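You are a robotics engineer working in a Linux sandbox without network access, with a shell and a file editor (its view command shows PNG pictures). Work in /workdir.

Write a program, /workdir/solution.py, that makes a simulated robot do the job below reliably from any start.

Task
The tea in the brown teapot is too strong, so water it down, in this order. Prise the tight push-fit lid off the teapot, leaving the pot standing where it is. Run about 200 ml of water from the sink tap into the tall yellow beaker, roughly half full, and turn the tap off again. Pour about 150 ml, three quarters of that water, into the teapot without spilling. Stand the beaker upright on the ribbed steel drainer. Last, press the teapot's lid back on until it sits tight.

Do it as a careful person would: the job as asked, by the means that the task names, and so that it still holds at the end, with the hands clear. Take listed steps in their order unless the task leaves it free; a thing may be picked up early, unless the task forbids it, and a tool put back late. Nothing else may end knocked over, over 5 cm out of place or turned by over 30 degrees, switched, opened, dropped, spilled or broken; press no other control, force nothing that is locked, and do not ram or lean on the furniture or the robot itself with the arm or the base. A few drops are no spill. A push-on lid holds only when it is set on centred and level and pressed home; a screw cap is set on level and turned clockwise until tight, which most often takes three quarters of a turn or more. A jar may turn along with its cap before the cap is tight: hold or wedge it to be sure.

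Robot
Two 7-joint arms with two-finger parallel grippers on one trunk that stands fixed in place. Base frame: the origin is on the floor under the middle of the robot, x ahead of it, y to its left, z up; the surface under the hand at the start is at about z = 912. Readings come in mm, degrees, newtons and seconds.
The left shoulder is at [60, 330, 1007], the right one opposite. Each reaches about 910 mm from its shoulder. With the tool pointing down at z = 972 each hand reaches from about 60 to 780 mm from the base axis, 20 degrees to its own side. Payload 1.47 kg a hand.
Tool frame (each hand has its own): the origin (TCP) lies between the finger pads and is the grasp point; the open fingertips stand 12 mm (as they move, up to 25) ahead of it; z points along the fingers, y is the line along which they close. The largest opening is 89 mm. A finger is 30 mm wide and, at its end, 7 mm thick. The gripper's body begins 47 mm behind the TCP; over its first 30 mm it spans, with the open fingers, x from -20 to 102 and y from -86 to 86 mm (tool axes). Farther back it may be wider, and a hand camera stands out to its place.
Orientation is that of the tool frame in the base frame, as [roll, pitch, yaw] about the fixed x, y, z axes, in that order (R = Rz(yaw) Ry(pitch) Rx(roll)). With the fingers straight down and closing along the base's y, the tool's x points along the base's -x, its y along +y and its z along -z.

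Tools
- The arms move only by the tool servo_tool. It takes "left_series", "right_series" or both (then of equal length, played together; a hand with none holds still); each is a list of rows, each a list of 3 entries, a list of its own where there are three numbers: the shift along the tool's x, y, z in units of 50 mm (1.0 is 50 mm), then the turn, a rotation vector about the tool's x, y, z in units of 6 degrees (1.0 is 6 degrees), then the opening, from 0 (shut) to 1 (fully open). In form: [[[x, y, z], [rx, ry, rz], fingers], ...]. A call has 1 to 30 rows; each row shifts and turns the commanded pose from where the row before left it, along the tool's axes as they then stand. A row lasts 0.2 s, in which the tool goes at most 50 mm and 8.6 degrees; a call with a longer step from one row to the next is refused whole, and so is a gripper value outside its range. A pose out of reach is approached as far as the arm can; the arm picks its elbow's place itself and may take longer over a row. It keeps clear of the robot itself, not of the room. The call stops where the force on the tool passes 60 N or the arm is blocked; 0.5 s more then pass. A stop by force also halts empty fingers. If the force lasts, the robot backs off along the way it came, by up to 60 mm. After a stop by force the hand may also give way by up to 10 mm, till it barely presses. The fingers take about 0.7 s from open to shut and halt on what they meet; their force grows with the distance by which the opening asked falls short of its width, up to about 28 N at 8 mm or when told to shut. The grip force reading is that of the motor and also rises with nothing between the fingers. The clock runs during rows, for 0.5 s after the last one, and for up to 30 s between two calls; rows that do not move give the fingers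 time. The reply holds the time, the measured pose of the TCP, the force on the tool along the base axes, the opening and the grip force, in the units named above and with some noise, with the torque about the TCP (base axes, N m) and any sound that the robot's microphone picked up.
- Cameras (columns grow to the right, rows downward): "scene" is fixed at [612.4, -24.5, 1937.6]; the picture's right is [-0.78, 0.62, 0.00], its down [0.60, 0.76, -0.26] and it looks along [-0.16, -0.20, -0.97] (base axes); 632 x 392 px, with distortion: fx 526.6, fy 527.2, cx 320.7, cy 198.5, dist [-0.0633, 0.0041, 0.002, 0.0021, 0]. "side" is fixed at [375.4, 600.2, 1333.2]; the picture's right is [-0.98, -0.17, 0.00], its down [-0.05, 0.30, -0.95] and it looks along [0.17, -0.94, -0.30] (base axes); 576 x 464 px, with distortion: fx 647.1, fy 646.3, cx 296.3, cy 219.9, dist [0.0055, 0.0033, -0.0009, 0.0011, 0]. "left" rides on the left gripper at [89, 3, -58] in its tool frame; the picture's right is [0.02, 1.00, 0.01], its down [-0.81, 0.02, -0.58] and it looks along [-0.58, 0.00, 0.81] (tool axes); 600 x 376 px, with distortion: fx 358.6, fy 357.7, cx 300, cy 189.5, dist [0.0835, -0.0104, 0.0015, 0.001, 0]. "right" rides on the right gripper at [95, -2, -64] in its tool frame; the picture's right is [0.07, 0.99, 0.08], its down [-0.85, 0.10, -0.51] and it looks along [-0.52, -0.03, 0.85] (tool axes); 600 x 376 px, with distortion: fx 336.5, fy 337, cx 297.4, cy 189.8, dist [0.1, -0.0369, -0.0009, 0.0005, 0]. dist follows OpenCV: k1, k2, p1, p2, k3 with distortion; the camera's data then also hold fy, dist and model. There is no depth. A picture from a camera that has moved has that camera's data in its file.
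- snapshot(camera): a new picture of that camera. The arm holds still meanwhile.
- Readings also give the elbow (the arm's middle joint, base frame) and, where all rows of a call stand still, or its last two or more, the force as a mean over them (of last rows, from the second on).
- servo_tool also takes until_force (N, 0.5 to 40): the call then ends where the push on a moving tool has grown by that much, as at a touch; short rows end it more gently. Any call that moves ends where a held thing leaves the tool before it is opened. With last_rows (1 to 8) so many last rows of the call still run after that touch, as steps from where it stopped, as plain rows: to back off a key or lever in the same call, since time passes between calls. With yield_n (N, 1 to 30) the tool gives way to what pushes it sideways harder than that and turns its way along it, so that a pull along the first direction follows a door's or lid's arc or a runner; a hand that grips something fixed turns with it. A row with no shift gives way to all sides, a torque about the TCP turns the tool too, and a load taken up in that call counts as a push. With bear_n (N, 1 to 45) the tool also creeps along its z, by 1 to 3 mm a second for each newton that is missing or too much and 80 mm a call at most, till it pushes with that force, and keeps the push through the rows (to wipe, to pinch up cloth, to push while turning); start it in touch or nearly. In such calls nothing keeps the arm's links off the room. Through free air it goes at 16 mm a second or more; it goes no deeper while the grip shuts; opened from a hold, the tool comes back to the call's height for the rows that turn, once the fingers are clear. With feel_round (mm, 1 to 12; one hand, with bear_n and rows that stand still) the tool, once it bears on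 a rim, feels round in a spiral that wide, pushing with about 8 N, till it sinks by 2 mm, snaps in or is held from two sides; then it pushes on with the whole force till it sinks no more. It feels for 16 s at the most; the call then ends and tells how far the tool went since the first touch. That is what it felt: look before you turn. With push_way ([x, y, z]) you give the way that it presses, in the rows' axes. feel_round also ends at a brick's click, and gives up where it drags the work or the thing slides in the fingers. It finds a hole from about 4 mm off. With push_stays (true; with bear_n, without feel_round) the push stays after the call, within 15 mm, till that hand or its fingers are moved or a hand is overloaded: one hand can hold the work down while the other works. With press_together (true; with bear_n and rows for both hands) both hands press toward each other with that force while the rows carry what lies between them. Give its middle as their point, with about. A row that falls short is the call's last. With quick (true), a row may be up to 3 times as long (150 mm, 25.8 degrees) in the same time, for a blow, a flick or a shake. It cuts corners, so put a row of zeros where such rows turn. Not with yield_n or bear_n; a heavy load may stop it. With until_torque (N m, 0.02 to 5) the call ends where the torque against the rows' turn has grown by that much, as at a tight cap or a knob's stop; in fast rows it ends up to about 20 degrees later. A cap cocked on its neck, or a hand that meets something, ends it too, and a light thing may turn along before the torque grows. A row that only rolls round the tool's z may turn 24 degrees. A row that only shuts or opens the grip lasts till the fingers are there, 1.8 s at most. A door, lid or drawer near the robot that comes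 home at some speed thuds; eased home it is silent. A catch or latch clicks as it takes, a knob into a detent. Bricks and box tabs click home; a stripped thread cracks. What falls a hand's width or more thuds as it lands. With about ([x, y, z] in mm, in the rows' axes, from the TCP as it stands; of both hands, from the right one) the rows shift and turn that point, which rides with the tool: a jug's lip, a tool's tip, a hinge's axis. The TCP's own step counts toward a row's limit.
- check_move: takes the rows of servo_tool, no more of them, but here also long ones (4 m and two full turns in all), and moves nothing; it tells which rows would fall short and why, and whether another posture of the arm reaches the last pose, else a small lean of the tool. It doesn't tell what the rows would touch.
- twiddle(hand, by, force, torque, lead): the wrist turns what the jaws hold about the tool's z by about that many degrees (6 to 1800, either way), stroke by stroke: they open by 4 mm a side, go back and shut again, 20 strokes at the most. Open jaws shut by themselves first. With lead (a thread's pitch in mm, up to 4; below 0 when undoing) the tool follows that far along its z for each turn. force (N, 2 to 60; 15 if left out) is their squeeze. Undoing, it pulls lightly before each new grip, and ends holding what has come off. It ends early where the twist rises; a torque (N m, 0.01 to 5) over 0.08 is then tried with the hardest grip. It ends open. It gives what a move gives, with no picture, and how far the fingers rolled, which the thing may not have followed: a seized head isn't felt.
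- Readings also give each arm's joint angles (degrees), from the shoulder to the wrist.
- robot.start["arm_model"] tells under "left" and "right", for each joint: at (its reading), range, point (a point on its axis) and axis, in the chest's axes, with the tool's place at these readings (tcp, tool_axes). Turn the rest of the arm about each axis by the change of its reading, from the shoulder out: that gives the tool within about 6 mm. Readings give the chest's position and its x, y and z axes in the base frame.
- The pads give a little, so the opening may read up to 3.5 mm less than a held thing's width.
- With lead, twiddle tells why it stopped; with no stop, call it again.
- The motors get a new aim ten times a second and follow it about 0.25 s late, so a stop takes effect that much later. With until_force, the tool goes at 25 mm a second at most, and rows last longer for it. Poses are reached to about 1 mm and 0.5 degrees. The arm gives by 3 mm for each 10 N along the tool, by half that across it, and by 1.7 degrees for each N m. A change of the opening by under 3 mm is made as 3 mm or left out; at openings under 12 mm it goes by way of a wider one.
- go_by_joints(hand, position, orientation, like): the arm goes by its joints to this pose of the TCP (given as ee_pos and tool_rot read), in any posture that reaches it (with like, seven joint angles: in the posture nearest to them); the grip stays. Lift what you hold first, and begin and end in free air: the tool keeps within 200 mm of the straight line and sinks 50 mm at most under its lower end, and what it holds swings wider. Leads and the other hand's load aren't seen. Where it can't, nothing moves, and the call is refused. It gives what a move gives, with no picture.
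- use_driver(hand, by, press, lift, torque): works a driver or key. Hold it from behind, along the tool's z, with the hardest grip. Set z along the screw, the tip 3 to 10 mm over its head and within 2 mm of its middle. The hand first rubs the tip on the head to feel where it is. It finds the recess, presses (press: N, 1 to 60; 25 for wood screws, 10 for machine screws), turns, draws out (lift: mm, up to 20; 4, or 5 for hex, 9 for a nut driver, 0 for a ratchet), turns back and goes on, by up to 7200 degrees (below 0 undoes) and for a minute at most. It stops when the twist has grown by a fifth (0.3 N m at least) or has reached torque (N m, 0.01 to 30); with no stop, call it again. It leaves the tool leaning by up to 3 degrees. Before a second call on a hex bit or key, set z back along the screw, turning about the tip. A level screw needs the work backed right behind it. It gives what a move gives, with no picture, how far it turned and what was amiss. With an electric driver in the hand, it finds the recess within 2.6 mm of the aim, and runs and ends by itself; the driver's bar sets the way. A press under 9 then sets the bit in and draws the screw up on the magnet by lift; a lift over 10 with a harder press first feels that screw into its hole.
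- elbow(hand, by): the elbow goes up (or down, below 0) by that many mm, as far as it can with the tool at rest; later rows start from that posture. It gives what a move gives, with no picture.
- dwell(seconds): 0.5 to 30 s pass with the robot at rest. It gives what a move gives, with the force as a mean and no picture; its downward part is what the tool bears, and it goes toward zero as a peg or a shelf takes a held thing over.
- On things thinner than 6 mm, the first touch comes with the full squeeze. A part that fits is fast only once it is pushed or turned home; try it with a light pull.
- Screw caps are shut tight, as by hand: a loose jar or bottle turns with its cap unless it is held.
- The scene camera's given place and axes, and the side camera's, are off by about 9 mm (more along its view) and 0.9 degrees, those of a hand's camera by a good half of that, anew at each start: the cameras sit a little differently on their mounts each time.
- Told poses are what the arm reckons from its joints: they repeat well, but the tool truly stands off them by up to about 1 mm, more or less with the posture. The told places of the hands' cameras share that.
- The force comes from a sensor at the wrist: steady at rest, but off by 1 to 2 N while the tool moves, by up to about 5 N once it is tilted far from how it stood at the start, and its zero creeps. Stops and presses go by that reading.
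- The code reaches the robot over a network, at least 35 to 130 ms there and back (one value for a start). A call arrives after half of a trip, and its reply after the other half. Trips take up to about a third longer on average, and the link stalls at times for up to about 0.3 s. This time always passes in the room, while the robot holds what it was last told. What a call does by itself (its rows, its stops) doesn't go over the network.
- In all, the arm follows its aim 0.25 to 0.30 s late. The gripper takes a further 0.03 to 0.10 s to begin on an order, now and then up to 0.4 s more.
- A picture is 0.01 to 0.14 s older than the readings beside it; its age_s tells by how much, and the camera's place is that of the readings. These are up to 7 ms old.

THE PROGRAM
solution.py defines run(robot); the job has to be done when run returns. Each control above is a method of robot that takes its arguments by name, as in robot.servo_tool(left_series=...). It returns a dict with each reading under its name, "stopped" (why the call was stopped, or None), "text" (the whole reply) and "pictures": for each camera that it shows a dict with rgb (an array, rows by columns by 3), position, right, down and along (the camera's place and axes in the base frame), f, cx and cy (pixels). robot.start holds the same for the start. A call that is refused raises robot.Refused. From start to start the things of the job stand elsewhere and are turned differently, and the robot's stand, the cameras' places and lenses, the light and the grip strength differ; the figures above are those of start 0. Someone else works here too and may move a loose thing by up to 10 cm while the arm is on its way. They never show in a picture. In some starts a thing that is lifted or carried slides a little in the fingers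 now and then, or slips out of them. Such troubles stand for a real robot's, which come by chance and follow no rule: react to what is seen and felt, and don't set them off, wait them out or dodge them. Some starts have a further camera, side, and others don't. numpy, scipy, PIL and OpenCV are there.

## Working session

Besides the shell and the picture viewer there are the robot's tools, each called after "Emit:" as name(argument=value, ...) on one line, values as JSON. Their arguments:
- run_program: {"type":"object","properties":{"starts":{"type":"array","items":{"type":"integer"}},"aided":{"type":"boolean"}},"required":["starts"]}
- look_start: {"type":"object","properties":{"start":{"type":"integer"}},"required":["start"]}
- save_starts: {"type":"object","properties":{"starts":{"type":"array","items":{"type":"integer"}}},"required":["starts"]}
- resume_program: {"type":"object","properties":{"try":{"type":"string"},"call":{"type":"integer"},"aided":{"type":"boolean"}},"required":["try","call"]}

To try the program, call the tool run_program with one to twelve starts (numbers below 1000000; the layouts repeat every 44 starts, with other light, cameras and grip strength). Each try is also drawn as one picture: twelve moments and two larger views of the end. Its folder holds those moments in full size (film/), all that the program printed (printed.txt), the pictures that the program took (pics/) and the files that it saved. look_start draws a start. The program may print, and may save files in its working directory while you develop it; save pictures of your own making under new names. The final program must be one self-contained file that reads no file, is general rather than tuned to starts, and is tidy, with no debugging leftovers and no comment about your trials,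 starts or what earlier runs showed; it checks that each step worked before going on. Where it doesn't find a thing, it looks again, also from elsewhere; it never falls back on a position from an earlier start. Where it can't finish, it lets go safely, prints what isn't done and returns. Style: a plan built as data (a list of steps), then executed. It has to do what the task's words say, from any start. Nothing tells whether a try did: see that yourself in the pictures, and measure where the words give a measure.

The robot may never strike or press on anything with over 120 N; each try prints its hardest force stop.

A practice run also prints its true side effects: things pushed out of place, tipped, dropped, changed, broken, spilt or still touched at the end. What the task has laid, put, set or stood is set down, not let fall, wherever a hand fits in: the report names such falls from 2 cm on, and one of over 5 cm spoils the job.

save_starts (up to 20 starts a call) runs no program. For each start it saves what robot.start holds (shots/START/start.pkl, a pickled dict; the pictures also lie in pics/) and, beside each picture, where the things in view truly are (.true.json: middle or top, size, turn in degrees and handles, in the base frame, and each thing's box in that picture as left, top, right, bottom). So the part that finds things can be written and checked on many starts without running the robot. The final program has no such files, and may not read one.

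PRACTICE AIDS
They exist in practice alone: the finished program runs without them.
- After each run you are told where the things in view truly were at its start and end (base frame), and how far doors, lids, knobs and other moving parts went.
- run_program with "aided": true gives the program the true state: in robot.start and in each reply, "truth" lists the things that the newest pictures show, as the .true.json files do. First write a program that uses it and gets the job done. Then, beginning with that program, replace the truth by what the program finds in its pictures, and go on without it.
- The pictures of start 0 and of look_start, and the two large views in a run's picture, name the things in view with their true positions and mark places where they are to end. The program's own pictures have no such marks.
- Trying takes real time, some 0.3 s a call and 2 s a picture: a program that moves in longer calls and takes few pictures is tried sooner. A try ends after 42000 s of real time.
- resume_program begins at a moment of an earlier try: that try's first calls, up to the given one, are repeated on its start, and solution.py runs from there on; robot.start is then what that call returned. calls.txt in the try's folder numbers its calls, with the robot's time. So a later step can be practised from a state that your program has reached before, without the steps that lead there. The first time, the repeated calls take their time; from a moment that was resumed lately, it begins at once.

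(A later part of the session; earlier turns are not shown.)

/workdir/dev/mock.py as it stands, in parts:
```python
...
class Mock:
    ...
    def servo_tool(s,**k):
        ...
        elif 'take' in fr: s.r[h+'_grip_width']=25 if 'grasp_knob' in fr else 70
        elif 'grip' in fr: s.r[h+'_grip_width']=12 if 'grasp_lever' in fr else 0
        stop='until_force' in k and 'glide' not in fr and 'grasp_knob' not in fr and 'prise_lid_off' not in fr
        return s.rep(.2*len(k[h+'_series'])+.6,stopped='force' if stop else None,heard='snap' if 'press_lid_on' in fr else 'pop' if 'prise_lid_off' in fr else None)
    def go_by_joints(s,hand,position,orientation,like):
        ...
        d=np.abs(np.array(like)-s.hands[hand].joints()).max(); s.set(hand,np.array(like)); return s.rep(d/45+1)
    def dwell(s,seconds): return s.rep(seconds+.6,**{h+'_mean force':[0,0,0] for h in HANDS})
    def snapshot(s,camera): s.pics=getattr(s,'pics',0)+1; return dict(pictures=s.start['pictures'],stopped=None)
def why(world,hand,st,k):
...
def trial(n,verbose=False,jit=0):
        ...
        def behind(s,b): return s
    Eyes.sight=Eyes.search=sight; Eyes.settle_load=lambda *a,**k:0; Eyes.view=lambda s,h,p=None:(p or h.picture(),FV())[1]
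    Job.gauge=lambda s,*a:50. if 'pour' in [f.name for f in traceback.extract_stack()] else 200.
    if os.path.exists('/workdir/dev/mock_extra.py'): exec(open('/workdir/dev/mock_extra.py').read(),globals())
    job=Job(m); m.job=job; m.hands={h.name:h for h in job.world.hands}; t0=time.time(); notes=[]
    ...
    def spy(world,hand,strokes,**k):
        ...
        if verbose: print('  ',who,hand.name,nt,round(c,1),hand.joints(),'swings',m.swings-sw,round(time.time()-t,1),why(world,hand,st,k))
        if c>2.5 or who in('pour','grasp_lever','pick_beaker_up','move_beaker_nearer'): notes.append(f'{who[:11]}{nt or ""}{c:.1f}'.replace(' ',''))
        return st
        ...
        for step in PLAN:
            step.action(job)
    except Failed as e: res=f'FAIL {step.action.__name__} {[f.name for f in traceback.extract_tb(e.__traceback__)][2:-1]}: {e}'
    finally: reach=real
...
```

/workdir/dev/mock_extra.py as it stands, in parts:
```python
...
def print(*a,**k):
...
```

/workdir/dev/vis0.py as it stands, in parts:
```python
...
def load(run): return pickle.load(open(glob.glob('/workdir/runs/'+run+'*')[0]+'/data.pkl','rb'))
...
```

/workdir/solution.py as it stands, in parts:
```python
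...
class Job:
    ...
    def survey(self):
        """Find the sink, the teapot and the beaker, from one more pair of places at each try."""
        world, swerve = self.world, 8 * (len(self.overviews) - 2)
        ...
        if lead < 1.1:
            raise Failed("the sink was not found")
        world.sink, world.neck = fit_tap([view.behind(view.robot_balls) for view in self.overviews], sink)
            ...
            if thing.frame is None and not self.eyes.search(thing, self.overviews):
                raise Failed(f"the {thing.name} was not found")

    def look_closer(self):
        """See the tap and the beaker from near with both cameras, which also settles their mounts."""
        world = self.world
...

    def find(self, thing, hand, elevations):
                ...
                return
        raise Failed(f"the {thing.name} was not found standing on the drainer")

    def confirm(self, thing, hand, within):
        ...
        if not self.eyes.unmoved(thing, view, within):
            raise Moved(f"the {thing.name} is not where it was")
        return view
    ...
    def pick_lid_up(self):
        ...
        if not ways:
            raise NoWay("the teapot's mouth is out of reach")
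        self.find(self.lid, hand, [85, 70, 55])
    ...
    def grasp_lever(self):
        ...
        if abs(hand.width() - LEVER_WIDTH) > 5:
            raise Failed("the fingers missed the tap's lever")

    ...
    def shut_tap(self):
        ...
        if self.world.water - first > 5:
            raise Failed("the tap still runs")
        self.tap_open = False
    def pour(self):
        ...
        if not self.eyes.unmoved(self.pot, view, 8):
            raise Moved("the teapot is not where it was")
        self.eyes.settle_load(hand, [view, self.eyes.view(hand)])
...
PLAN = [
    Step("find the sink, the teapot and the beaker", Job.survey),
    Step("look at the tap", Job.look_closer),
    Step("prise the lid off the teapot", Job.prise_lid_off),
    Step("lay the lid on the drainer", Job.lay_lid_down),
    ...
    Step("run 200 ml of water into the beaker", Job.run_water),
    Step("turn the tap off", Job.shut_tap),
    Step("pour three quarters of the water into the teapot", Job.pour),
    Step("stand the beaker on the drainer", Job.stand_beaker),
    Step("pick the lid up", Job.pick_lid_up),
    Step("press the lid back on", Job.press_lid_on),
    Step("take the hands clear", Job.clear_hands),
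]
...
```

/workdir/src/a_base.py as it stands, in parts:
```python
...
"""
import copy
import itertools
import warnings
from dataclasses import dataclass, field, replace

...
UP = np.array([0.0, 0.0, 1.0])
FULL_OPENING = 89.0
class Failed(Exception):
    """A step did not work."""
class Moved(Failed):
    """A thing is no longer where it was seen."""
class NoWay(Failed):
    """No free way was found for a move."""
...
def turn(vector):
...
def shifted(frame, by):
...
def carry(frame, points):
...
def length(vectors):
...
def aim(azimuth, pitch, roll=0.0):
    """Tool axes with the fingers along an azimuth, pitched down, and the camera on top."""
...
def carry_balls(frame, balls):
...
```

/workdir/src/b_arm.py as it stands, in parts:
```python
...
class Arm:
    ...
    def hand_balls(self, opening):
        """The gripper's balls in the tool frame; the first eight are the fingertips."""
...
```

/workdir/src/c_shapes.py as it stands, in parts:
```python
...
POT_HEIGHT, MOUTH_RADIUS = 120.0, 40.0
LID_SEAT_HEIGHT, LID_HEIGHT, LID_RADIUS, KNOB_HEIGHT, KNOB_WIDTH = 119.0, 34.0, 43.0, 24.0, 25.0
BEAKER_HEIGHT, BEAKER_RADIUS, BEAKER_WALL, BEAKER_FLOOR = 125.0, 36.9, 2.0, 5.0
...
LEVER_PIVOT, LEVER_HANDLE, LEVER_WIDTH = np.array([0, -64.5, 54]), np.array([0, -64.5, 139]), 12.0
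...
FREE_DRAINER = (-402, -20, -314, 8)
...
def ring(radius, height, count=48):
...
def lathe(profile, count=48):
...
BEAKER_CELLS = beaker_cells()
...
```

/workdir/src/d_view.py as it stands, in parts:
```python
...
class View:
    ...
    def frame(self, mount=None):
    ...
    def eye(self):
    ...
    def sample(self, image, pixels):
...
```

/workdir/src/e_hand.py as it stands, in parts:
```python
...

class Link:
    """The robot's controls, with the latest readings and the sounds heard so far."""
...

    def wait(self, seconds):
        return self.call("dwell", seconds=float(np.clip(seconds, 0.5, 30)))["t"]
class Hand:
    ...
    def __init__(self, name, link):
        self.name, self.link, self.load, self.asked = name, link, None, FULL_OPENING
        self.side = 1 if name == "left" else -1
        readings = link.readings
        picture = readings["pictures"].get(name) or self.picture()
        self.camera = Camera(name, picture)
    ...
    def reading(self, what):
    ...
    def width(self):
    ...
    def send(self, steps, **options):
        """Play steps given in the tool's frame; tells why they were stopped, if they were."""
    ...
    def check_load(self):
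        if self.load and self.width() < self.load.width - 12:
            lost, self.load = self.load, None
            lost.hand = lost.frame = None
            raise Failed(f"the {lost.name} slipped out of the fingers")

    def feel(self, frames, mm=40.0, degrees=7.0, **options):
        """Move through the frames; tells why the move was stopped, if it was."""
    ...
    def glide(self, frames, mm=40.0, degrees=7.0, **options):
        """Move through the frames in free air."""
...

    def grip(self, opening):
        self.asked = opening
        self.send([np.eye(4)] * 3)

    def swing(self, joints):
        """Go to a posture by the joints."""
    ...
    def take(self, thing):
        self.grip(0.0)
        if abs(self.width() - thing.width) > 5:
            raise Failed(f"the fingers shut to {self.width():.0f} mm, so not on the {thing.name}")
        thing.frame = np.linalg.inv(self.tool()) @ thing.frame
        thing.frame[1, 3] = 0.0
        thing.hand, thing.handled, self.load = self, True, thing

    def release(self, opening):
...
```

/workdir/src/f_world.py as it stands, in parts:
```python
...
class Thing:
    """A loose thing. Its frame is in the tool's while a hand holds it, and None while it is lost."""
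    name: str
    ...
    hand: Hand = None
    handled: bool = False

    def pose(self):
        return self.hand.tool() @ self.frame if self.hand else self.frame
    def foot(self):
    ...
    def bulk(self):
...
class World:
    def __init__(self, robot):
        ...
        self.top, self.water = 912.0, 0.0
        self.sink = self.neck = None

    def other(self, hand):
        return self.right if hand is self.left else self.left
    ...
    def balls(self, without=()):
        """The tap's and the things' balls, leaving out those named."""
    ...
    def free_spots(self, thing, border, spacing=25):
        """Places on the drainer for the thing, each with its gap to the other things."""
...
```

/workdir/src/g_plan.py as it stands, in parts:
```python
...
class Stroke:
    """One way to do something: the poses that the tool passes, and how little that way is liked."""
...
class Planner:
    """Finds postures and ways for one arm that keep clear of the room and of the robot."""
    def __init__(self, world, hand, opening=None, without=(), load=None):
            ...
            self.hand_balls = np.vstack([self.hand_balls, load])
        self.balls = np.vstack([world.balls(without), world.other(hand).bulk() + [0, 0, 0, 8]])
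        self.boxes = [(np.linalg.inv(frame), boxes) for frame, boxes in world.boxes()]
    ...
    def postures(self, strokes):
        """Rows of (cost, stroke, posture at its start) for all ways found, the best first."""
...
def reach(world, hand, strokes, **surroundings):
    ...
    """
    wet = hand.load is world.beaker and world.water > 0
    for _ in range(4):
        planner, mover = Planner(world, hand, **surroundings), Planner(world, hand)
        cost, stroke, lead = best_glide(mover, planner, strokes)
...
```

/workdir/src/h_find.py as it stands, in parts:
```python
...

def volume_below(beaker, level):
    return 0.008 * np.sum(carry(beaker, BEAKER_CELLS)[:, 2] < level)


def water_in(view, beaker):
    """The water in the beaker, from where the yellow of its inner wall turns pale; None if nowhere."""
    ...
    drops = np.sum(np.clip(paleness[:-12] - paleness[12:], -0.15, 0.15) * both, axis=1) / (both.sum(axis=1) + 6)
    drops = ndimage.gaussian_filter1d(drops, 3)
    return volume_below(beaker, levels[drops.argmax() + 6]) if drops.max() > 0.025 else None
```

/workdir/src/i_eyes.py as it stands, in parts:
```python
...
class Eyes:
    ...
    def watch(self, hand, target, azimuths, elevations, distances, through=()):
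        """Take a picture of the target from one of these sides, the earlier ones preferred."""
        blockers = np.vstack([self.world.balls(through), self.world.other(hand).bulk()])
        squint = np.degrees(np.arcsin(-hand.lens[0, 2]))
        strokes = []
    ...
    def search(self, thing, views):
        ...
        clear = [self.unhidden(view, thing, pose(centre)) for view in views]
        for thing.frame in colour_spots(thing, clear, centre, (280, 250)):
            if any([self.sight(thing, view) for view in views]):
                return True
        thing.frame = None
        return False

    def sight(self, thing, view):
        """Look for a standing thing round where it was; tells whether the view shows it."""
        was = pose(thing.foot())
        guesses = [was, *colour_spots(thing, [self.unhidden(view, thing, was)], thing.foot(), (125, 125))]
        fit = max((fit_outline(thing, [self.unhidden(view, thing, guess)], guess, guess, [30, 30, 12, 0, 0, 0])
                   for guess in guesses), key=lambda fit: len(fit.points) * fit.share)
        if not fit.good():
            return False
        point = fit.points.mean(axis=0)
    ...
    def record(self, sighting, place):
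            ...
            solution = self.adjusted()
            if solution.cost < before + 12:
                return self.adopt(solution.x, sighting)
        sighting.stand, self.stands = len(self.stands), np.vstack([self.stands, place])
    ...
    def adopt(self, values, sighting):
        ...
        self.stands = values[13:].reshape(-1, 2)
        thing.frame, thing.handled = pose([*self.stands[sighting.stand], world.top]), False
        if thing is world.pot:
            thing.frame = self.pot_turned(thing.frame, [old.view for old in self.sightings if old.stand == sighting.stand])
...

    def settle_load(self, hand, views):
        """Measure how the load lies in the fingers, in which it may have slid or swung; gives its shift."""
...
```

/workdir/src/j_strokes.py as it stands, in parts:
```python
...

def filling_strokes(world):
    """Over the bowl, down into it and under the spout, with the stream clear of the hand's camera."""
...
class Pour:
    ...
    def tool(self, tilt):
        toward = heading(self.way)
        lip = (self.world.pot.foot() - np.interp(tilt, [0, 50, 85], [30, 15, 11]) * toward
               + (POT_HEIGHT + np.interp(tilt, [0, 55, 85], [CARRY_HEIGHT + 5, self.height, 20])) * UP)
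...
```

View /tmp/a.png

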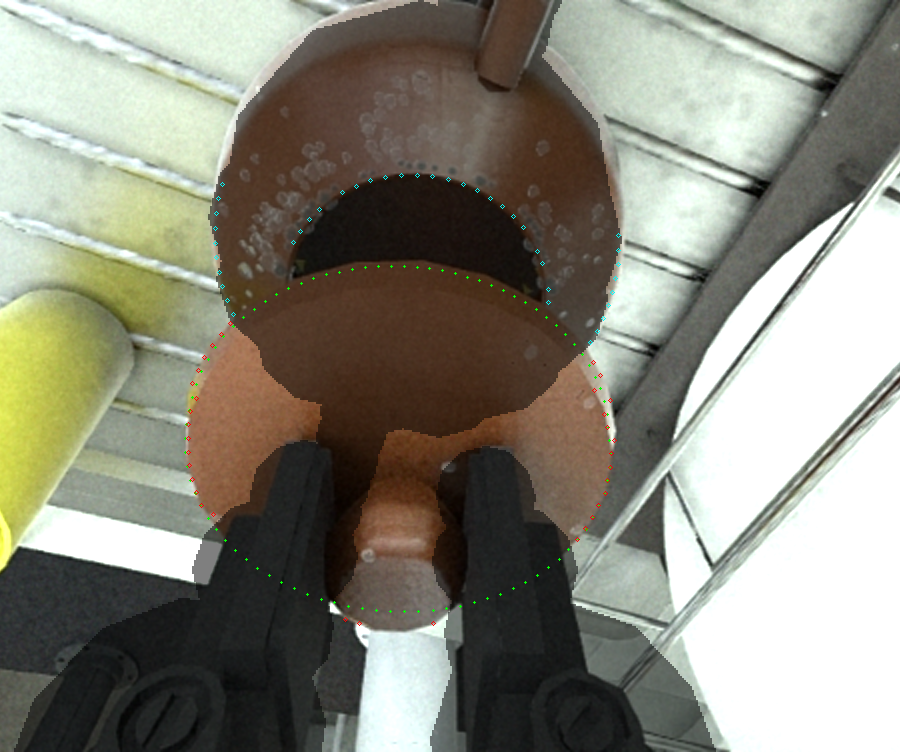

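```bash
cd /workdir; cp -r src /tmp/src_v1; python - <<'E'
def sub(f,a,b,n=1):
    s=open(f).read(); assert s.count(a)>=1,(f,a); open(f,'w').write(s.replace(a,b) if n==0 else s.replace(a,b,n))
# hand
f='src/e_hand.py'
sub(f,"""        self.side = 1 if name == "left" else -1
""","""        self.side = 1 if name == "left" else -1
        self.way_out = []
""")
sub(f,"""            lost, self.load = self.load, None
            lost.hand = lost.frame = None
            raise Failed(""","""            lost = self.load
            self.release(FULL_OPENING)
            lost.fallen = True
            raise Failed(""")
sub(f,"""    def grip(self, opening):
        self.asked = opening
        self.send([np.eye(4)] * 3)
""","""    def back_out(self):
        \"\"\"Leave a tight place by the shifts noted on the way in.\"\"\"
        shifts, self.way_out = self.way_out, []
        if shifts:
            self.glide([shifted(self.tool(), shift) for shift in np.cumsum(shifts, axis=0)], mm=22)

    def grip(self, opening):
        if opening != self.asked:
            self.asked = opening
            self.send([np.eye(4)] * 3)
""")
sub(f,"""        if abs(self.width() - thing.width) > 5:
            raise Failed(f"the fingers shut to {self.width():.0f} mm, so not on the {thing.name}")
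        thing.frame = np.linalg.inv(self.tool()) @ thing.frame
        thing.frame[1, 3] = 0.0
""","""        if abs(self.width() - thing.width) > 5:
            self.grip(min(thing.width + 25, FULL_OPENING))
            raise Failed(f"the fingers did not shut on the {thing.name}")
        thing.frame = between_fingers(np.linalg.inv(self.tool()) @ thing.frame)
""")
sub(f,"""class Link:""","""def between_fingers(frame):
    \"\"\"The nearest frame, in the tool's, of a round thing that the fingers are shut on.\"\"\"
    return pose(frame[:3, 3] * [1, 0, 1], turn([0, np.degrees(np.arctan2(frame[0, 2], frame[2, 2])), 0]))


class Link:""")
sub(f,"""    def wait(self, seconds):""","""    def lid_is_tight(self):
        \"\"\"The lid snaps as it goes home and pops as it comes loose.\"\"\"
        return re.findall("snap|pop", " ".join(self.sounds))[-1:] == ["snap"]

    def wait(self, seconds):""")
sub('src/a_base.py',"import itertools\n","import itertools\nimport re\n")
sub('src/a_base.py',"import copy\n","import contextlib\nimport copy\n")
# world
f='src/f_world.py'
sub(f,"    handled: bool = False\n","    handled: bool = False\n    fallen: bool = False\n")
sub(f,"and None while it is lost","and None till it is found")
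sub(f,"        self.sink = self.neck = None\n","        self.sink = self.neck = None\n        self.reserved = np.zeros((0, 4))\n")
# plan
f='src/g_plan.py'
sub(f,"[world.balls(without), world.other(hand).bulk() + [0, 0, 0, 8]]","[world.balls(without), world.reserved, world.other(hand).bulk() + [0, 0, 0, 8]]")
sub(f,"    wet = hand.load is world.beaker and world.water > 0\n","    wet = hand.load is world.beaker and world.water > 0\n    hand.back_out()\n")
# find
f='src/h_find.py'
sub(f,'''def volume_below(beaker, level):
    return 0.008 * np.sum(carry(beaker, BEAKER_CELLS)[:, 2] < level)


def water_in(view, beaker):''','''def water_in(view, beaker, expected):''')
sub(f,'''    drops = ndimage.gaussian_filter1d(drops, 3)
    return volume_below(beaker, levels[drops.argmax() + 6]) if drops.max() > 0.025 else None''','''    volumes = 0.008 * np.searchsorted(np.sort(carry(beaker, BEAKER_CELLS)[:, 2]), levels[6:-6])
    drops = ndimage.gaussian_filter1d(drops, 3) * (np.abs(volumes - expected) < 50)
    return volumes[drops.argmax()] if drops.max() > 0.025 else None''')
# eyes
f='src/i_eyes.py'
sub(f,"""        blockers = np.vstack([self.world.balls(through), self.world.other(hand).bulk()])
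""","""        hand.back_out()
        if not hand.load:
            hand.grip(FULL_OPENING)
        blockers = np.vstack([self.world.balls(through), self.world.other(hand).bulk()])
""")
sub(f,'''    def sight(self, thing, view):
        """Look for a standing thing round where it was; tells whether the view shows it."""
        was = pose(thing.foot())
        guesses = [was, *colour_spots(thing, [self.unhidden(view, thing, was)], thing.foot(), (125, 125))]
        fit = max((fit_outline(thing, [self.unhidden(view, thing, guess)], guess, guess, [30, 30, 12, 0, 0, 0])
                   for guess in guesses), key=lambda fit: len(fit.points) * fit.share)
        if not fit.good():
''','''    def locate(self, thing, view):
        """The best fit for a standing thing round where it was."""
        was = pose([*thing.foot()[:2], self.world.top])
        guesses = [was, *colour_spots(thing, [self.unhidden(view, thing, was)], was[:3, 3], (125, 125))]
        return max((fit_outline(thing, [self.unhidden(view, thing, guess)], guess, guess, [30, 30, 12, 0, 0, 0])
                    for guess in guesses), key=lambda fit: len(fit.points) * fit.share)

    def sight(self, thing, view):
        """Take a standing thing's place from the view; tells whether the view shows it."""
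        fit = self.locate(thing, view)
        if not fit.good():
''')
sub(f,"            if solution.cost < before + 12:\n","            if solution.cost < before + 12 or length(place - self.stands[sighting.stand]) < 0.02 * length(sighting.seen_at):\n")
sub(f,"        thing.frame, thing.handled = pose([*self.stands[sighting.stand], world.top]), False\n","        thing.frame = pose([*self.stands[sighting.stand], world.top])\n        thing.handled = thing.fallen = False\n")
s=open(f).read(); i=s.index("    def settle_load")
s=s[:i]+'''    def check_others(self, view):
        """Raise Moved if the view shows a standing thing well away from its place."""
        world = self.world
        for thing in world.things:
            if not thing.hand and not (thing is world.lid and world.pot.covered):
                fit = self.locate(thing, view)
                if fit.good() and length((fit.frame - thing.frame)[:2, 3]) > 20:
                    self.sight(thing, view)
                    raise Moved(f"the {thing.name} is not where it was")

    def mouth_is_open(self, view):
        """Whether the pot's mouth looks much darker than the glaze round it."""
        pot = self.world.pot
        view = view.behind(np.vstack([view.robot_balls] + [thing.bulk() for thing in self.world.things if thing.hand]))
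        shades = []
        for profile in ([(20, POT_HEIGHT), (33, POT_HEIGHT)], [(50, 115), (56, 107)]):
            pixels = view.pixels(carry(pot.frame, lathe(profile)))
            shades.append(view.sample(view.rgb[..., 0], pixels)[view.sample(view.open, pixels) > 0.9])
        if min(map(len, shades)) < 6:
            raise Failed("the teapot's mouth is out of sight")
        return np.percentile(shades[0], 70) < 0.7 * np.median(shades[1])

    def settle_load(self, hand, views):
        """Measure how the load lies in the fingers, where it may have slid or swung; tells whether it shows."""
        thing, tool = hand.load, hand.tool()
        grip = tool @ pose([0, 0, KNOB_DEPTH if thing is self.world.lid else 0])
        clear = [self.unhidden(view, thing, thing.pose()) for view in views]
        fit = max((fit_outline(thing, clear, tool @ between_fingers(thing.frame), grip, doubt, reaches)
                   for doubt, reaches in (([5, 0.7, 5, 0.7, 3, 0.7], (6, 4, 3, 2, 2)),
                                          ([12, 0.7, 12, 0.7, 8, 0.7], (20, 14, 10, 6, 4, 3, 2, 2)))),
                  key=lambda fit: round(len(fit.points) / 5))
        if fit.good():
            thing.frame = np.linalg.inv(tool) @ fit.frame
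        return fit.good()
'''
open(f,'w').write(s)
# strokes
f='src/j_strokes.py'
sub(f,"[30, 15, 11]","[30, 7, 5]")
sub(f,'''def filling_strokes(world):''','''def rim_grasp(foot, azimuth, lean):
    return pose(foot + (BEAKER_HEIGHT - 14) * UP, aim(azimuth, 90 - lean))


def rim_strokes(hand, foot):
    """Down over the rim of a beaker with this foot. The note is (azimuth, lean)."""
    strokes = []
    for lean, swerve in itertools.product((0, 15, 30), span(120, 20)):
        note = (bearing(hand, foot) + swerve, lean)
        grasp = rim_grasp(foot, *note)
        strokes.append(Stroke([raised(grasp, CARRY_HEIGHT), grasp], lean / 15 + abs(swerve) / 90, note))
    return strokes


def filling_strokes(world):''')
E
cat > src/k_job.py <<'E'


# ---------------------------------------------------------------- the steps

FILL_ML, POURED_SHARE = 200.0, 0.75
# The beaker keeps 50 ml at this tilt, and this much less for each further degree.
TILT_FOR_50_ML, ML_PER_DEGREE = 77.0, 7.0
# The lid snaps home only near the mouth's middle, so it is tried at these offsets in turn.
SEAT_OFFSETS = np.vstack([np.zeros(3), ring(3.5, 0, 6), ring(6.8, 0, 11)])


class Job:
    """The actions of the plan. Each raises Failed where it didn't work, and skips what is done already."""

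    def __init__(self, robot):
        self.world = World(robot)
        self.eyes = Eyes(self.world)
        self.link, self.left, self.right = self.world.link, self.world.left, self.world.right
        self.pot, self.lid, self.beaker = self.world.things
        self.overviews = [self.eyes.view(hand, robot.start["pictures"].get(hand.name)) for hand in self.world.hands]
        self.tap_views = []
        self.lever = None
        self.filled = 0.0

    def reach(self, hand, strokes, **surroundings):
        return reach(self.world, hand, strokes, **surroundings)

    def park(self, hand):
        places = [[x, hand.side * y, self.world.top + z] for x, y, z in ((380, 340, 400), (330, 400, 470), (250, 450, 400))]
        if length(hand.tool()[:3, 3] - places).min() > 10:
            self.reach(hand, [Stroke([pose(place, aim(-10 * hand.side, 70))], cost) for cost, place in enumerate(places)])

    def clear_hands(self):
        for hand in (self.right, self.left):
            self.park(hand)

    # ---- looking

    def survey(self):
        """Find the sink, the teapot and the beaker, from one more pair of places at each try."""
        world, swerve = self.world, 8 * (len(self.overviews) - 2)
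        world.sink = None
        for hand in world.hands:
            azimuths = -hand.side * (np.array([35, 45, 25]) + swerve)
            self.overviews.append(self.eyes.watch(hand, np.array([640, 0, world.top]), azimuths, [55, 62], [580, 640]))
        views = [view.behind(view.robot_balls) for view in self.overviews]
        sink, lead = find_sink(views, world.top)
        if lead < 1.1:
            raise Failed("the sink was not found")
        world.sink, world.neck = fit_tap(views, sink)
        for thing in (self.beaker, self.pot):
            if thing.frame is None and not self.eyes.search(thing, self.overviews):
                raise Failed(f"the {thing.name} was not found")

    def look_closer(self):
        """See the tap and the beaker from near with both cameras, which also settles their mounts."""
        world = self.world
        for hand, azimuths in ((self.left, [-15, -30, 0]), (self.right, [35, 20, 50])):
            view = self.eyes.watch(hand, carry(world.sink, [-45, 40, 150]), azimuths, [35, 45], [370, 430], ["tap", "lever"])
            self.tap_views.append(view.behind(view.robot_balls))
            self.find(self.beaker, hand, [60, 75, 45])
            if hand is self.left:
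                self.park(hand)
        world.sink, world.neck = fit_tap(self.tap_views, world.sink)

    def look_at(self, thing, hand, elevations, distances=(230, 290, 360)):
        top = np.r_[thing.foot()[:2], self.world.top + thing.profile[-1, 1]]
        azimuths = bearing(hand, top) + np.array([0, 25, -25, 50, -50])
        return self.eyes.watch(hand, top, azimuths, elevations, distances, [thing.name, "lid"])

    def find(self, thing, hand, elevations):
        """See afresh where a thing stands: from near where it was, from farther off, then all over the drainer."""
        for distances in ((230, 290, 360), (430, 500)):
            with contextlib.suppress(NoWay):
                if self.eyes.sight(thing, self.look_at(thing, hand, elevations, distances)):
                    return
        middle = carry(self.world.sink, [-210, -140, 0])
        for swerve in (0, 30, -30):
            azimuths = bearing(hand, middle) + swerve + np.array([0, 10, -10])
            view = self.eyes.watch(hand, middle, azimuths, [75, 60], [520, 450], ["teapot", "lid", "beaker"])
            if self.eyes.search(thing, [view]):
                return
        raise Failed(f"the {thing.name} was not found standing on the drainer")

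    def confirm(self, thing, hand, within):
        """Check from where the hand is that the thing has not been moved; gives the view."""
        view = self.eyes.view(hand)
        if not self.eyes.unmoved(thing, view, within):
            raise Moved(f"the {thing.name} is not where it was")
        return view

    def set_down(self, hand, spot, azimuth, opening):
        """From above a free spot: lower the load till it stands, and let go."""
        top = hand.tool()[2, 3]
        view = self.eyes.view(hand)
        self.eyes.check_others(view)
        self.eyes.settle_load(hand, [view])
        hand.glide([raised(standing(hand, spot, azimuth), 25)], mm=25)
        hand.way_out = [(top - hand.tool()[2, 3]) * UP]
        self.eyes.settle_load(hand, [self.eyes.view(hand)])
        down = standing(hand, spot, azimuth)
        touched = hand.feel([raised(down, 15), raised(down, -15)], mm=2.5, until_force=3.5)
        if not touched or hand.tool()[2, 3] > down[2, 3] + 8:
            raise Failed(f"the {hand.load.name} did not come to stand on the drainer")
        hand.release(opening)

    # ---- the lid

    def trace_lid(self):
        """After a slip, see whether the lid lies on the pot or on the drainer."""
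        if self.lid.fallen:
            self.lid.frame = pose([*self.lid.foot()[:2], self.world.top])
            self.pot.covered = not self.eyes.mouth_is_open(self.look_at(self.pot, self.right, [90, 84, 70]))
            if not self.pot.covered:
                self.find(self.lid, self.right, [85, 70, 55])
            self.lid.fallen = False

    def grasp_knob(self, leans):
        hand, seen = self.right, self.pot if self.pot.covered else self.lid
        hand.grip(KNOB_OPENING)
        note = self.reach(hand, knob_strokes(hand, self.lid.foot(), leans), without=[seen.name, "lid"]).note
        self.confirm(seen, hand, 8)
        hand.glide([raised(knob_grasp(self.lid.foot(), *note), 35)])
        hand.way_out = [90 * UP]
        self.confirm(seen, hand, 6)
        grasp = knob_grasp(self.lid.foot(), *note)
        if hand.feel([raised(grasp, 25), grasp], until_force=6):
            hand.glide([raised(hand.tool(), 5)])
        hand.take(self.lid)
        if self.pot.covered:
            self.pot.covered, self.pot.handled = False, True
            hand.feel([raised(hand.tool(), 12)], mm=1.5)
        hand.back_out()

    def prise_lid_off(self):
        self.trace_lid()
        if self.pot.covered:
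            self.find(self.pot, self.right, [90, 84, 70])
            self.grasp_knob(LID_LEANS)
            if not self.eyes.mouth_is_open(self.confirm(self.pot, self.right, 15)):
                raise Failed("the teapot is not open")

    def lay_lid_down(self):
        hand, strokes = self.right, []
        if hand.load is not self.lid:
            return

        def spot_cost(spot, gap):
            return max(60 - gap, 0) / 20 + max(200 - length(spot - self.beaker.foot()), 0) / 50

        spots = sorted(self.world.free_spots(self.lid, LID_RADIUS + 8), key=lambda row: spot_cost(*row))
        for (spot, gap), swerve in itertools.product(spots[:60:3], (0, 45, -45)):
            note = (spot, bearing(hand, spot) + swerve)
            down = standing(hand, *note)
            strokes.append(Stroke([raised(down, 160), raised(down, 8)], spot_cost(spot, gap) + abs(swerve) / 90, note))
        self.set_down(hand, *self.reach(hand, strokes, opening=KNOB_OPENING).note, KNOB_OPENING)
        hand.back_out()
        self.eyes.sight(self.lid, self.eyes.view(hand))

    def pick_lid_up(self):
        hand = self.right
        if hand.load is self.lid:
            return
        self.park(self.left)
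        self.trace_lid()
        self.find(self.pot, hand, [90, 80, 70])
        seat = self.pot.foot() + LID_SEAT_HEIGHT * UP
        ways = Planner(self.world, hand, KNOB_OPENING, ["teapot", "lid"]).postures(knob_strokes(hand, seat, LID_LEANS))
        if not ways:
            raise NoWay("the teapot's mouth is out of reach")
        if not self.pot.covered:
            self.find(self.lid, hand, [85, 70, 55])
        self.grasp_knob([lean for lean in LID_LEANS if lean >= ways[0][1].note[1]])

    def press_lid_on(self):
        hand = self.right

        def seated(azimuth):
            return standing(hand, self.pot.foot() + LID_SEAT_HEIGHT * UP, azimuth)

        self.eyes.settle_load(hand, [self.eyes.view(hand)])
        straight = bearing(hand, self.pot.foot())
        strokes = [Stroke([raised(seated(each), 70), seated(each)], abs(each - straight) / 90, each)
                   for each in straight + span(90, 30)]
        azimuth = self.reach(hand, strokes, opening=KNOB_OPENING, without=["teapot"]).note
        self.eyes.settle_load(hand, [self.confirm(self.pot, hand, 8)])
        hand.glide([raised(seated(azimuth), 40)])
        hand.way_out = [70 * UP]
        self.eyes.settle_load(hand, [self.confirm(self.pot, hand, 6)])
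        self.link.sounds.clear()
        for force, offset in itertools.product((15, 32), SEAT_OFFSETS):
            seat = shifted(seated(azimuth), offset)
            hand.glide([raised(hand.tool(), 6), raised(seat, 8)], mm=10)
            hand.feel([raised(seat, -20)], mm=2, until_force=force)
            if self.link.lid_is_tight():
                break
        hand.release(KNOB_OPENING)
        self.pot.covered = self.pot.handled = True
        hand.back_out()
        if not self.link.lid_is_tight():
            raise Failed("the lid does not sit tight")

    # ---- the beaker

    def make_room_for_beaker(self):
        """Lift the beaker by its rim to where the left hand can get round it."""
        hand, world, strokes = self.right, self.world, []
        spots = [spot for spot, gap in world.free_spots(self.beaker, 45, 45) if gap > 25]
        tester = Planner(world, self.left, FULL_OPENING, ["beaker"])
        costs = [min([row[0] for row in tester.postures(side_strokes(spot)[1:8:2])], default=np.inf) for spot in spots]
        self.park(self.left)
        self.find(self.beaker, hand, [85, 70, 55])
        note = self.reach(hand, rim_strokes(hand, self.beaker.foot()), without=["beaker"]).note
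        self.confirm(self.beaker, hand, 8)
        hand.glide([raised(rim_grasp(self.beaker.foot(), *note), 45)])
        hand.way_out = [120 * UP]
        self.confirm(self.beaker, hand, 6)
        grasp = rim_grasp(self.beaker.foot(), *note)
        hand.glide([raised(grasp, 38), grasp], until_force=4)
        hand.take(self.beaker)
        for (spot, cost), swerve in itertools.product(zip(spots, costs), (0, 45, -45)):
            note = (spot, bearing(hand, spot) + swerve)
            down = standing(hand, *note)
            strokes.append(Stroke([raised(down, CARRY_HEIGHT), raised(down, 8)], cost + abs(swerve) / 90, note))
        self.set_down(hand, *self.reach(hand, strokes, opening=FULL_OPENING).note, FULL_OPENING)
        self.park(hand)

    def approach_beaker(self):
        self.find(self.beaker, self.left, [55, 70, 40])
        return self.reach(self.left, side_strokes(self.beaker.foot()), without=["beaker"]).note

    def pick_beaker_up(self):
        hand = self.left
        if hand.load is self.beaker:
            return
        self.stand_beaker()
        self.park(self.right)
        try:
            note = self.approach_beaker()
        except NoWay:
            self.make_room_for_beaker()
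            note = self.approach_beaker()
        self.eyes.check_others(self.confirm(self.beaker, hand, 8))
        hand.glide([backed(side_grasp(self.beaker.foot(), *note), 70)])
        hand.way_out = [CARRY_HEIGHT * UP]
        self.confirm(self.beaker, hand, 6)
        grasp = side_grasp(self.beaker.foot(), *note)
        hand.glide([backed(grasp, 55), grasp], mm=20)
        self.confirm(self.beaker, hand, 6)
        hand.take(self.beaker)
        hand.back_out()

    def stand_beaker(self):
        hand, strokes = self.beaker.hand, []
        if not hand:
            return
        self.park(self.world.other(hand))

        def spot_cost(spot, gap):
            return max(60 - gap, 0) / 15 + length(spot - hand.arm.shoulder) / 200

        spots = sorted(self.world.free_spots(self.beaker, 55), key=lambda row: spot_cost(*row))
        for (spot, gap), swerve in itertools.product(spots[:30:2], span(40, 20)):
            note = (spot, bearing(hand, spot) - 10 + swerve)
            down = standing(hand, *note)
            strokes.append(Stroke([raised(down, CARRY_HEIGHT + 5), down, raised(backed(down, 25), 10)], spot_cost(spot, gap), note))
        self.set_down(hand, *self.reach(hand, strokes, opening=FULL_OPENING).note, FULL_OPENING)
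        hand.way_out.insert(0, 10 * UP - 25 * hand.tool()[:3, 2])
        hand.back_out()

    def check_beaker(self):
        """See that the beaker stands upright within the drainer, and set it down anew if it doesn't."""
        if self.beaker.fallen or not self.eyes.sight(self.beaker, self.eyes.view(self.left)):
            self.find(self.beaker, self.left, [55, 70, 40])
        x, y, _ = carry(np.linalg.inv(self.world.sink), self.beaker.foot())
        if np.min((np.array([x, x, y, y]) - FREE_DRAINER) * [1, -1, 1, -1]) < 30:
            self.pick_beaker_up()
            raise Failed("the beaker stood at the drainer's edge")

    # ---- the water

    def hold_under_tap(self):
        hand = self.left
        self.eyes.settle_load(hand, [self.eyes.view(hand)])
        self.world.sink, self.world.neck = fit_tap(self.tap_views, self.world.sink)
        frames = self.reach(hand, filling_strokes(self.world), without=["tap"]).frames
        hand.glide(frames, mm=22)
        hand.way_out = list(np.diff([frame[:3, 3] for frame in frames[::-1]], axis=0))

    def face_lever(self):
        """Bring the right hand before the tap's lever and see exactly where that is; gives the grasp on it."""
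        hand, world = self.right, self.world
        hand.back_out()
        hand.grip(LEVER_OPENING)
        stroke = self.reach(hand, lever_strokes(world), without=["lever"])
        hand.glide(stroke.frames[:2])
        view = self.eyes.view(hand)
        self.tap_views.append(view.behind(view.robot_balls))
        world.sink, _ = best_placement(self.tap_views, TAP_BODY, world.sink, xs=span(4, 0.5), ys=span(4, 0.5))
        hand.way_out = [-60 * hand.tool()[:3, 2], (stroke.frames[0] - stroke.frames[1])[:3, 3]]
        return lever_grasp(world, *stroke.note)

    def gauge(self, expected):
        """The water that the left hand's camera sees in the beaker, or None."""
        view = self.eyes.view(self.left)
        return water_in(view, self.beaker.pose(), expected) if self.eyes.settle_load(self.left, [view]) else None

    def weigh(self, seconds):
        """The middle of the time taken, and what the left hand bears in grams, from a zero that creeps."""
        now = self.link.wait(seconds)
        self.left.check_load()
        return now - seconds / 2, -self.left.reading("mean force")[2] / 9.81e-3

    def follow_filling(self):
        """With the lever in hand: open it to a gentle flow, follow the level and close it in time."""
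        hand, world = self.right, self.world
        angle, flow, weights = 0.0, 0.0, []
        zeros = [self.weigh(1)[1] - world.water] * 3
        while world.water + 3 * flow < FILL_ML:
            if not angle or len(weights) > 2 and flow < 2.5:
                step = 2.0 if angle else 5.5
                angle, weights = angle + step, []
                if angle > 22:
                    raise Failed("no water runs into the beaker")
                hand.feel([lever_turned(world, hand.tool(), step)], degrees=2)
            if hand.width() < LEVER_WIDTH - 5:
                raise Failed("the lever slipped out of the fingers")
            seconds = np.clip((FILL_ML - world.water) / max(flow, 5) / 3 - 0.5, 0.5, 4 if len(weights) > 2 else 1.5)
            weights.append(self.weigh(seconds))
            flow = np.polyfit(*np.transpose(weights[-6:]), 1)[0] if len(weights) > 1 else flow
            weight = weights[-1][1] + flow * seconds / 2
            seen = self.gauge(weight - np.median(zeros[-3:])) if world.water > 40 else None
            zeros += [] if seen is None else [weight - seen]
            world.water = weight - np.median(zeros[-3:])
        spare = (FILL_ML - world.water) / max(flow, 1) - 1.6
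        if spare > 0.1:
            self.link.wait(spare)
        hand.feel([lever_turned(world, hand.tool(), -angle - 2)], degrees=4)

    def run_water(self):
        hand = self.right
        self.shut_tap()
        if self.world.water > FILL_ML - 12:
            return
        self.lever = self.face_lever()
        try:
            hand.glide([backed(self.lever, 35), self.lever], until_force=8)
            hand.grip(0.0)
            if abs(hand.width() - LEVER_WIDTH) > 5:
                raise Failed("the fingers missed the tap's lever")
            self.follow_filling()
        finally:
            self.shut_tap()

    def shut_tap(self):
        """Push the lever against its stop with the shut fingertips, and see that the level stays."""
        hand, wallward = self.right, self.world.sink[:3, 0] if self.lever is not None else None
        for force in () if self.lever is None else (18, 28, 40):
            if not hand.way_out:
                self.lever = self.face_lever()
            hand.grip(LEVER_OPENING)
            ready = shifted(backed(self.lever, 20), -(force + 6) * wallward)
            hand.feel([ready])
            hand.grip(0.0)
            hand.feel([shifted(ready, (1.5 * force + 16) * wallward)], until_force=force)
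            hand.feel([ready])
            if self.level_stays():
                self.lever = None
                return hand.back_out()
        if self.lever is not None:
            raise Failed("the tap still runs")

    def level_stays(self):
        if self.left.load is not self.beaker:
            return True
        weight, level = self.weigh(1)[1], self.gauge(self.world.water + 20)
        self.link.wait(4)
        gain, later = self.weigh(1)[1] - weight, self.gauge(self.world.water + 20)
        if self.world.water < 40 or level is None or later is None:
            return gain < 8
        self.world.water = later
        return later - level < 2.5

    def check_level(self):
        self.filled = self.world.water
        if self.filled < FILL_ML - 12:
            raise Failed("there is too little water in the beaker")

    def watch_pour(self, pour):
        """Place the right hand's camera so that it sees pot and beaker, clear of the left hand's swing."""
        hand, mouth = self.right, self.pot.foot() + POT_HEIGHT * UP
        gripper = self.left.arm.hand_balls(self.left.width())
        self.world.reserved = np.vstack([carry_balls(frame, gripper) for frame in pour.frames(30, 86)[::2]]) + [0, 0, 0, 15]
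        try:
            azimuths = bearing(hand, mouth) + np.array([20, 0, 40, -20, 60])
            return self.eyes.watch(hand, mouth + 30 * UP, azimuths, [50, 65, 35], [330, 400, 480], ["teapot", "beaker"])
        finally:
            self.world.reserved = np.zeros((0, 4))

    def pour(self):
        hand, world = self.left, self.world
        keep = self.filled - POURED_SHARE * (self.filled + FILL_ML) / 2
        if world.water < keep + 10:
            return
        self.find(self.pot, self.right, [90, 80, 70])
        self.park(self.right)
        pour = self.reach(hand, pouring_strokes(world)).note
        view = self.watch_pour(pour)
        tilt, deepest = 0.0, TILT_FOR_50_ML - (keep - 50) / ML_PER_DEGREE
        try:
            for goal in (30.0, 50.0, None):
                if not self.eyes.unmoved(self.pot, view, 8):
                    raise Moved("the teapot is not where it was")
                self.eyes.settle_load(hand, [view, self.eyes.view(hand)])
                if goal:
                    frames, tilt = pour.frames(tilt, goal), goal
                    hand.glide(frames, mm=20, degrees=4)
                    view = self.eyes.view(self.right)
            for _ in range(4):
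                hand.glide(pour.frames(tilt, deepest), mm=20, degrees=1.6)
                self.link.wait(1.2)
                hand.glide(pour.frames(deepest, tilt), mm=20, degrees=6)
                self.link.wait(1)
                seen = self.gauge(keep + 15)
                world.water = keep if seen is None else seen
                if world.water < keep + 10:
                    return
                deepest = min(deepest + (world.water - keep) / ML_PER_DEGREE, 86)
            raise Failed("too much water stayed in the beaker")
        finally:
            if hand.load:
                hand.glide(pour.frames(lean_of(self.beaker.pose()), 0), mm=20, degrees=4)


# ---------------------------------------------------------------- the plan

@dataclass(frozen=True)
class Step:
    """A part of the job. Where one of its actions fails, they are gone through again."""
    what: str
    actions: tuple
    tries: int = 5


PLAN = [
    Step("find the sink, the teapot and the beaker", (Job.survey,)),
    Step("look at the tap", (Job.look_closer,)),
    Step("prise the lid off the teapot", (Job.prise_lid_off, Job.lay_lid_down)),
    Step("run 200 ml of water into the beaker and turn the tap off",
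         (Job.pick_beaker_up, Job.hold_under_tap, Job.run_water, Job.check_level)),
    Step("pour three quarters of the water into the teapot", (Job.pick_beaker_up, Job.pour)),
    Step("stand the beaker on the drainer", (Job.stand_beaker, Job.check_beaker)),
    Step("press the lid back on", (Job.pick_lid_up, Job.press_lid_on)),
    Step("take the hands clear", (Job.clear_hands,)),
]
# What is still done where a step of the plan has failed for good.
WINDING_UP = [
    Step("turn the tap off", (Job.shut_tap,), 2),
    Step("set the beaker down", (Job.stand_beaker,), 2),
    Step("set the lid down", (Job.lay_lid_down,), 2),
    Step("take the hands clear", (Job.clear_hands,), 2),
]


def carry_out(step, job):
    for _ in range(step.tries):
        try:
            for action in step.actions:
                action(job)
            return True
        except Failed as trouble:
            print(f"{step.what}: {trouble}")
    return False


def run(robot):
    job = Job(robot)
    left_over = list(itertools.dropwhile(lambda step: carry_out(step, job), PLAN))
    if left_over:
        left_over = left_over[:-1] + [step for step in WINDING_UP if not carry_out(step, job)]
    print("Not done: " + "; ".join(step.what for step in left_over) if left_over else "Done.")
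E
python - <<'E'
def sub(f,a,b):
    s=open(f).read(); assert s.count(a)>=1,(f,a); open(f,'w').write(s.replace(a,b))
f='/workdir/src/i_eyes.py'
sub(f,"""        for thing.frame in colour_spots(thing, clear, centre, (280, 250)):
            if any([self.sight(thing, view) for view in views]):
                return True
        thing.frame = None
""","""        was = thing.frame
        for thing.frame in colour_spots(thing, clear, centre, (280, 250)):
            if any([self.sight(thing, view) for view in views]):
                return True
        thing.frame = was
""")
f='/workdir/dev/mock.py'
sub(f,"12 if 'grasp_lever' in fr else 0","12 if 'shut_tap' not in fr else 0")
sub(f,"heard='snap' if 'press_lid_on' in fr else 'pop' if 'prise_lid_off' in fr else None","heard='snap' if 'press_lid_on' in fr and stop else None")
sub(f,"Eyes.settle_load=lambda *a,**k:0;","Eyes.settle_load=Eyes.check_others=Eyes.mouth_is_open=lambda *a,**k:True;")
sub(f,"            step.action(job)","            for action in step.actions: action(job)")
sub(f,"{step.action.__name__}","{action.__name__}")
sub(f,"('pour','grasp_lever','pick_beaker_up','move_beaker_nearer')","('pour','face_lever','approach_beaker','make_room_for_beaker')")
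open('/workdir/dev/mock_extra.py','w').write('''
def ff(s):
    s.right.feel([lever_turned(s.world,s.right.tool(),8)]); s.right.feel([lever_turned(s.world,s.right.tool(),-8)]); s.world.water=190.
Job.follow_filling=ff
''')
E
(python dev/mock.py "range(0,44,2)" > /tmp/m0.txt 2>&1 & python dev/mock.py "range(1,44,2)" > /tmp/m1.txt 2>&1; wait); sort -n /tmp/m0.txt /tmp/m1.txt | cut -c1-220
```

```text
0 ok t161 c80 p36 sw1 wet0 cpu6 lay_lid_dow[-43]3.5 approach_be[-90,15]0.5 face_lever[30,40]3.7 pour[-60,65,56]3.3 grasp_knob[32,12]2.7
1 ok t164 c82 p36 sw5 wet0 cpu5 approach_be[-60,15]0.5 face_lever[10,40]1.3 pour[-60,-65,56]3.3 grasp_knob[63,12]2.5
2 ok t160 c80 p36 sw0 wet0 cpu6 approach_be[-90,15]0.5 face_lever[0,30]1.8 pour[-60,-65,56]3.3
3 ok t164 c81 p36 sw2 wet0 cpu6 lay_lid_dow[23]3.2 approach_be[-75,15]0.5 face_lever[20,40]2.1 pour[-75,65,56]3.2
4 ok t169 c82 p36 sw4 wet0 cpu6 lay_lid_dow[34]3.7 approach_be[-90,15]0.6 face_lever[30,40]2.0 pour[-90,65,56]3.2
5 ok t169 c84 p36 sw7 wet0 cpu7 approach_be[-45,15]2.2 face_lever[20,30]2.5 pour[-45,-65,56]3.1
6 ok t167 c82 p36 sw6 wet0 cpu6 approach_be[-30,15]0.5 face_lever[0,30]1.8 pour[-75,-65,56]3.3
7 ok t167 c83 p36 sw7 wet0 cpu6 approach_be[-60,15]0.4 face_lever[30,40]1.8 pour[-45,-65,56]3.3 grasp_knob[25,12]2.5
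8 ok t167 c82 p36 sw4 wet0 cpu5 approach_be[-105,15]0.5 face_lever[0,40]2.2 pour[-60,65,56]3.3 grasp_knob[20,12]2.8
9 ok t171 c82 p36 sw4 wet0 cpu5 approach_be[-105,15]0.5 face_lever[10,40]1.7 pour[-45,65,56]3.2
10 ok t167 c80 p36 sw0 wet0 cpu5 approach_be[-105,15]0.5 face_lever[10,20]1.4 pour[-60,-65,56]3.2
11 ok t164 c81 p36 sw3 wet0 cpu6 approach_be[-45,15]0.5 face_lever[0,40]2.1 pour[-30,-65,56]3.1 stand_beake[-25]2.6
12 ok t171 c85 p36 sw6 wet0 cpu5 approach_be[-30,15]1.5 face_lever[0,40]2.1 pour[-90,65,56]3.2
13 ok t161 c80 p36 sw0 wet0 cpu5 approach_be[-60,15]0.5 face_lever[10,40]1.6 pour[-60,65,56]3.2
14 ok t172 c83 p36 sw6 wet0 cpu6 approach_be[-90,15]0.5 face_lever[10,40]2.7 pour[-60,-65,56]3.3 grasp_knob[22,0]2.6
15 ok t176 c86 p36 sw10 wet0 cpu6 approach_be[-15,15]1.1 face_lever[10,40]1.6 pour[-30,65,56]4.7 grasp_knob[20,12]2.5
16 ok t166 c84 p36 sw7 wet0 cpu6 approach_be[-15,15]0.4 face_lever[0,40]2.3 pour[-30,-65,56]3.1
17 ok t163 c81 p36 sw2 wet0 cpu5 approach_be[-90,15]0.5 face_lever[0,40]4.5 pour[-60,65,56]3.3 grasp_knob[4,12]2.6
18 ok t168 c81 p36 sw2 wet0 cpu5 approach_be[-105,15]0.5 face_lever[10,40]1.6 pour[-60,-65,56]3.4 grasp_knob[6,12]2.5
19 ok t166 c81 p36 sw3 wet0 cpu6 approach_be[-90,15]0.6 face_lever[20,40]2.6 pour[-75,65,56]3.2 stand_beake[-66]3.5
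20 ok t168 c81 p36 sw2 wet0 cpu5 approach_be[-90,15]0.5 face_lever[10,40]3.7 pour[-30,65,56]3.3 grasp_knob[-26,36]2.7
21 ok t165 c80 p36 sw0 wet0 cpu4 approach_be[-75,15]0.5 face_lever[10,40]2.2 pour[-45,-65,56]3.2 grasp_knob[32,12]2.7
22 ok t161 c80 p36 sw1 wet0 cpu5 approach_be[-90,15]0.5 face_lever[10,40]1.9 pour[-60,-65,56]3.2 grasp_knob[28,12]2.5
23 ok t179 c88 p36 sw13 wet0 cpu6 approach_be[-60,15]0.4 face_lever[10,40]1.4 pour[-45,65,56]3.2
24 ok t168 c82 p36 sw5 wet0 cpu6 approach_be[-105,15]0.5 face_lever[0,40]2.1 pour[-60,-65,56]3.1
25 ok t165 c80 p36 sw2 wet0 cpu6 approach_be[-15,15]0.4 face_lever[0,30]2.0 pour[0,65,56]3.3
26 ok t163 c80 p36 sw2 wet0 cpu6 approach_be[-90,15]3.2 face_lever[30,40]1.8 pour[-90,65,56]3.2
27 ok t161 c80 p36 sw0 wet0 cpu5 approach_be[-75,15]0.5 face_lever[10,40]2.2 pour[-45,-65,56]3.2
28 ok t167 c82 p36 sw4 wet0 cpu5 approach_be[-90,15]0.5 face_lever[20,40]2.7 pour[-90,65,56]3.3 grasp_knob[12,0]2.6
29 ok t179 c83 p36 sw6 wet0 cpu7 approach_be[-90,15]2.5 face_lever[10,40]2.1 pour[-45,65,56]3.2
30 ok t165 c81 p36 sw2 wet0 cpu5 approach_be[-90,15]0.5 face_lever[10,40]1.9 pour[-60,-65,56]3.1 grasp_knob[24,24]2.6
31 ok t165 c83 p36 sw4 wet0 cpu4 approach_be[-75,15]0.5 face_lever[10,40]2.3 pour[-60,-65,56]3.2 grasp_knob[20,12]2.5
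32 ok t166 c82 p36 sw4 wet0 cpu5 approach_be[-90,15]0.5 face_lever[20,40]2.5 pour[-60,-65,56]3.2
33 ok t167 c84 p36 sw7 wet0 cpu5 approach_be[-60,15]0.5 face_lever[10,40]1.8 pour[-60,-65,56]3.2
34 ok t170 c83 p36 sw4 wet0 cpu5 approach_be[-90,15]0.7 face_lever[0,30]1.8 pour[-45,65,56]3.3
35 ok t172 c84 p36 sw6 wet0 cpu5 approach_be[-45,15]0.5 face_lever[0,30]1.8 pour[-45,65,56]3.2
36 ok t176 c86 p36 sw8 wet0 cpu5 approach_be[-45,15]3.8 face_lever[10,40]1.9 pour[-45,-65,56]3.2
37 ok t169 c82 p36 sw4 wet0 cpu5 approach_be[-105,15]0.5 face_lever[10,40]2.1 pour[-75,65,56]3.2
38 ok t167 c82 p36 sw4 wet0 cpu5 approach_be[-15,15]0.5 face_lever[10,30]1.7 pour[-60,-65,56]3.2
39 FAIL run_water ['face_lever', 'reach', 'spy']: the right hand has no free way t64 c31 p18 sw2 wet0 cpu2 approach_be[-105,15]0.5
40 ok t175 c86 p36 sw11 wet0 cpu5 approach_be[-90,15]0.5 face_lever[10,40]1.5 pour[-60,-65,56]3.2 grasp_knob[-13,12]2.6
41 FAIL run_water ['face_lever', 'reach', 'spy']: the right hand has no free way t65 c31 p18 sw2 wet0 cpu2 approach_be[-75,15]0.6
42 ok t176 c86 p36 sw12 wet0 cpu5 approach_be[0,15]0.3 face_lever[10,40]1.7 pour[-45,65,56]3.2
43 ok t164 c81 p36 sw2 wet0 cpu5 approach_be[-75,15]0.5 face_lever[0,40]3.2 pour[-60,-65,56]3.2 grasp_knob[-21,24]2.8
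```

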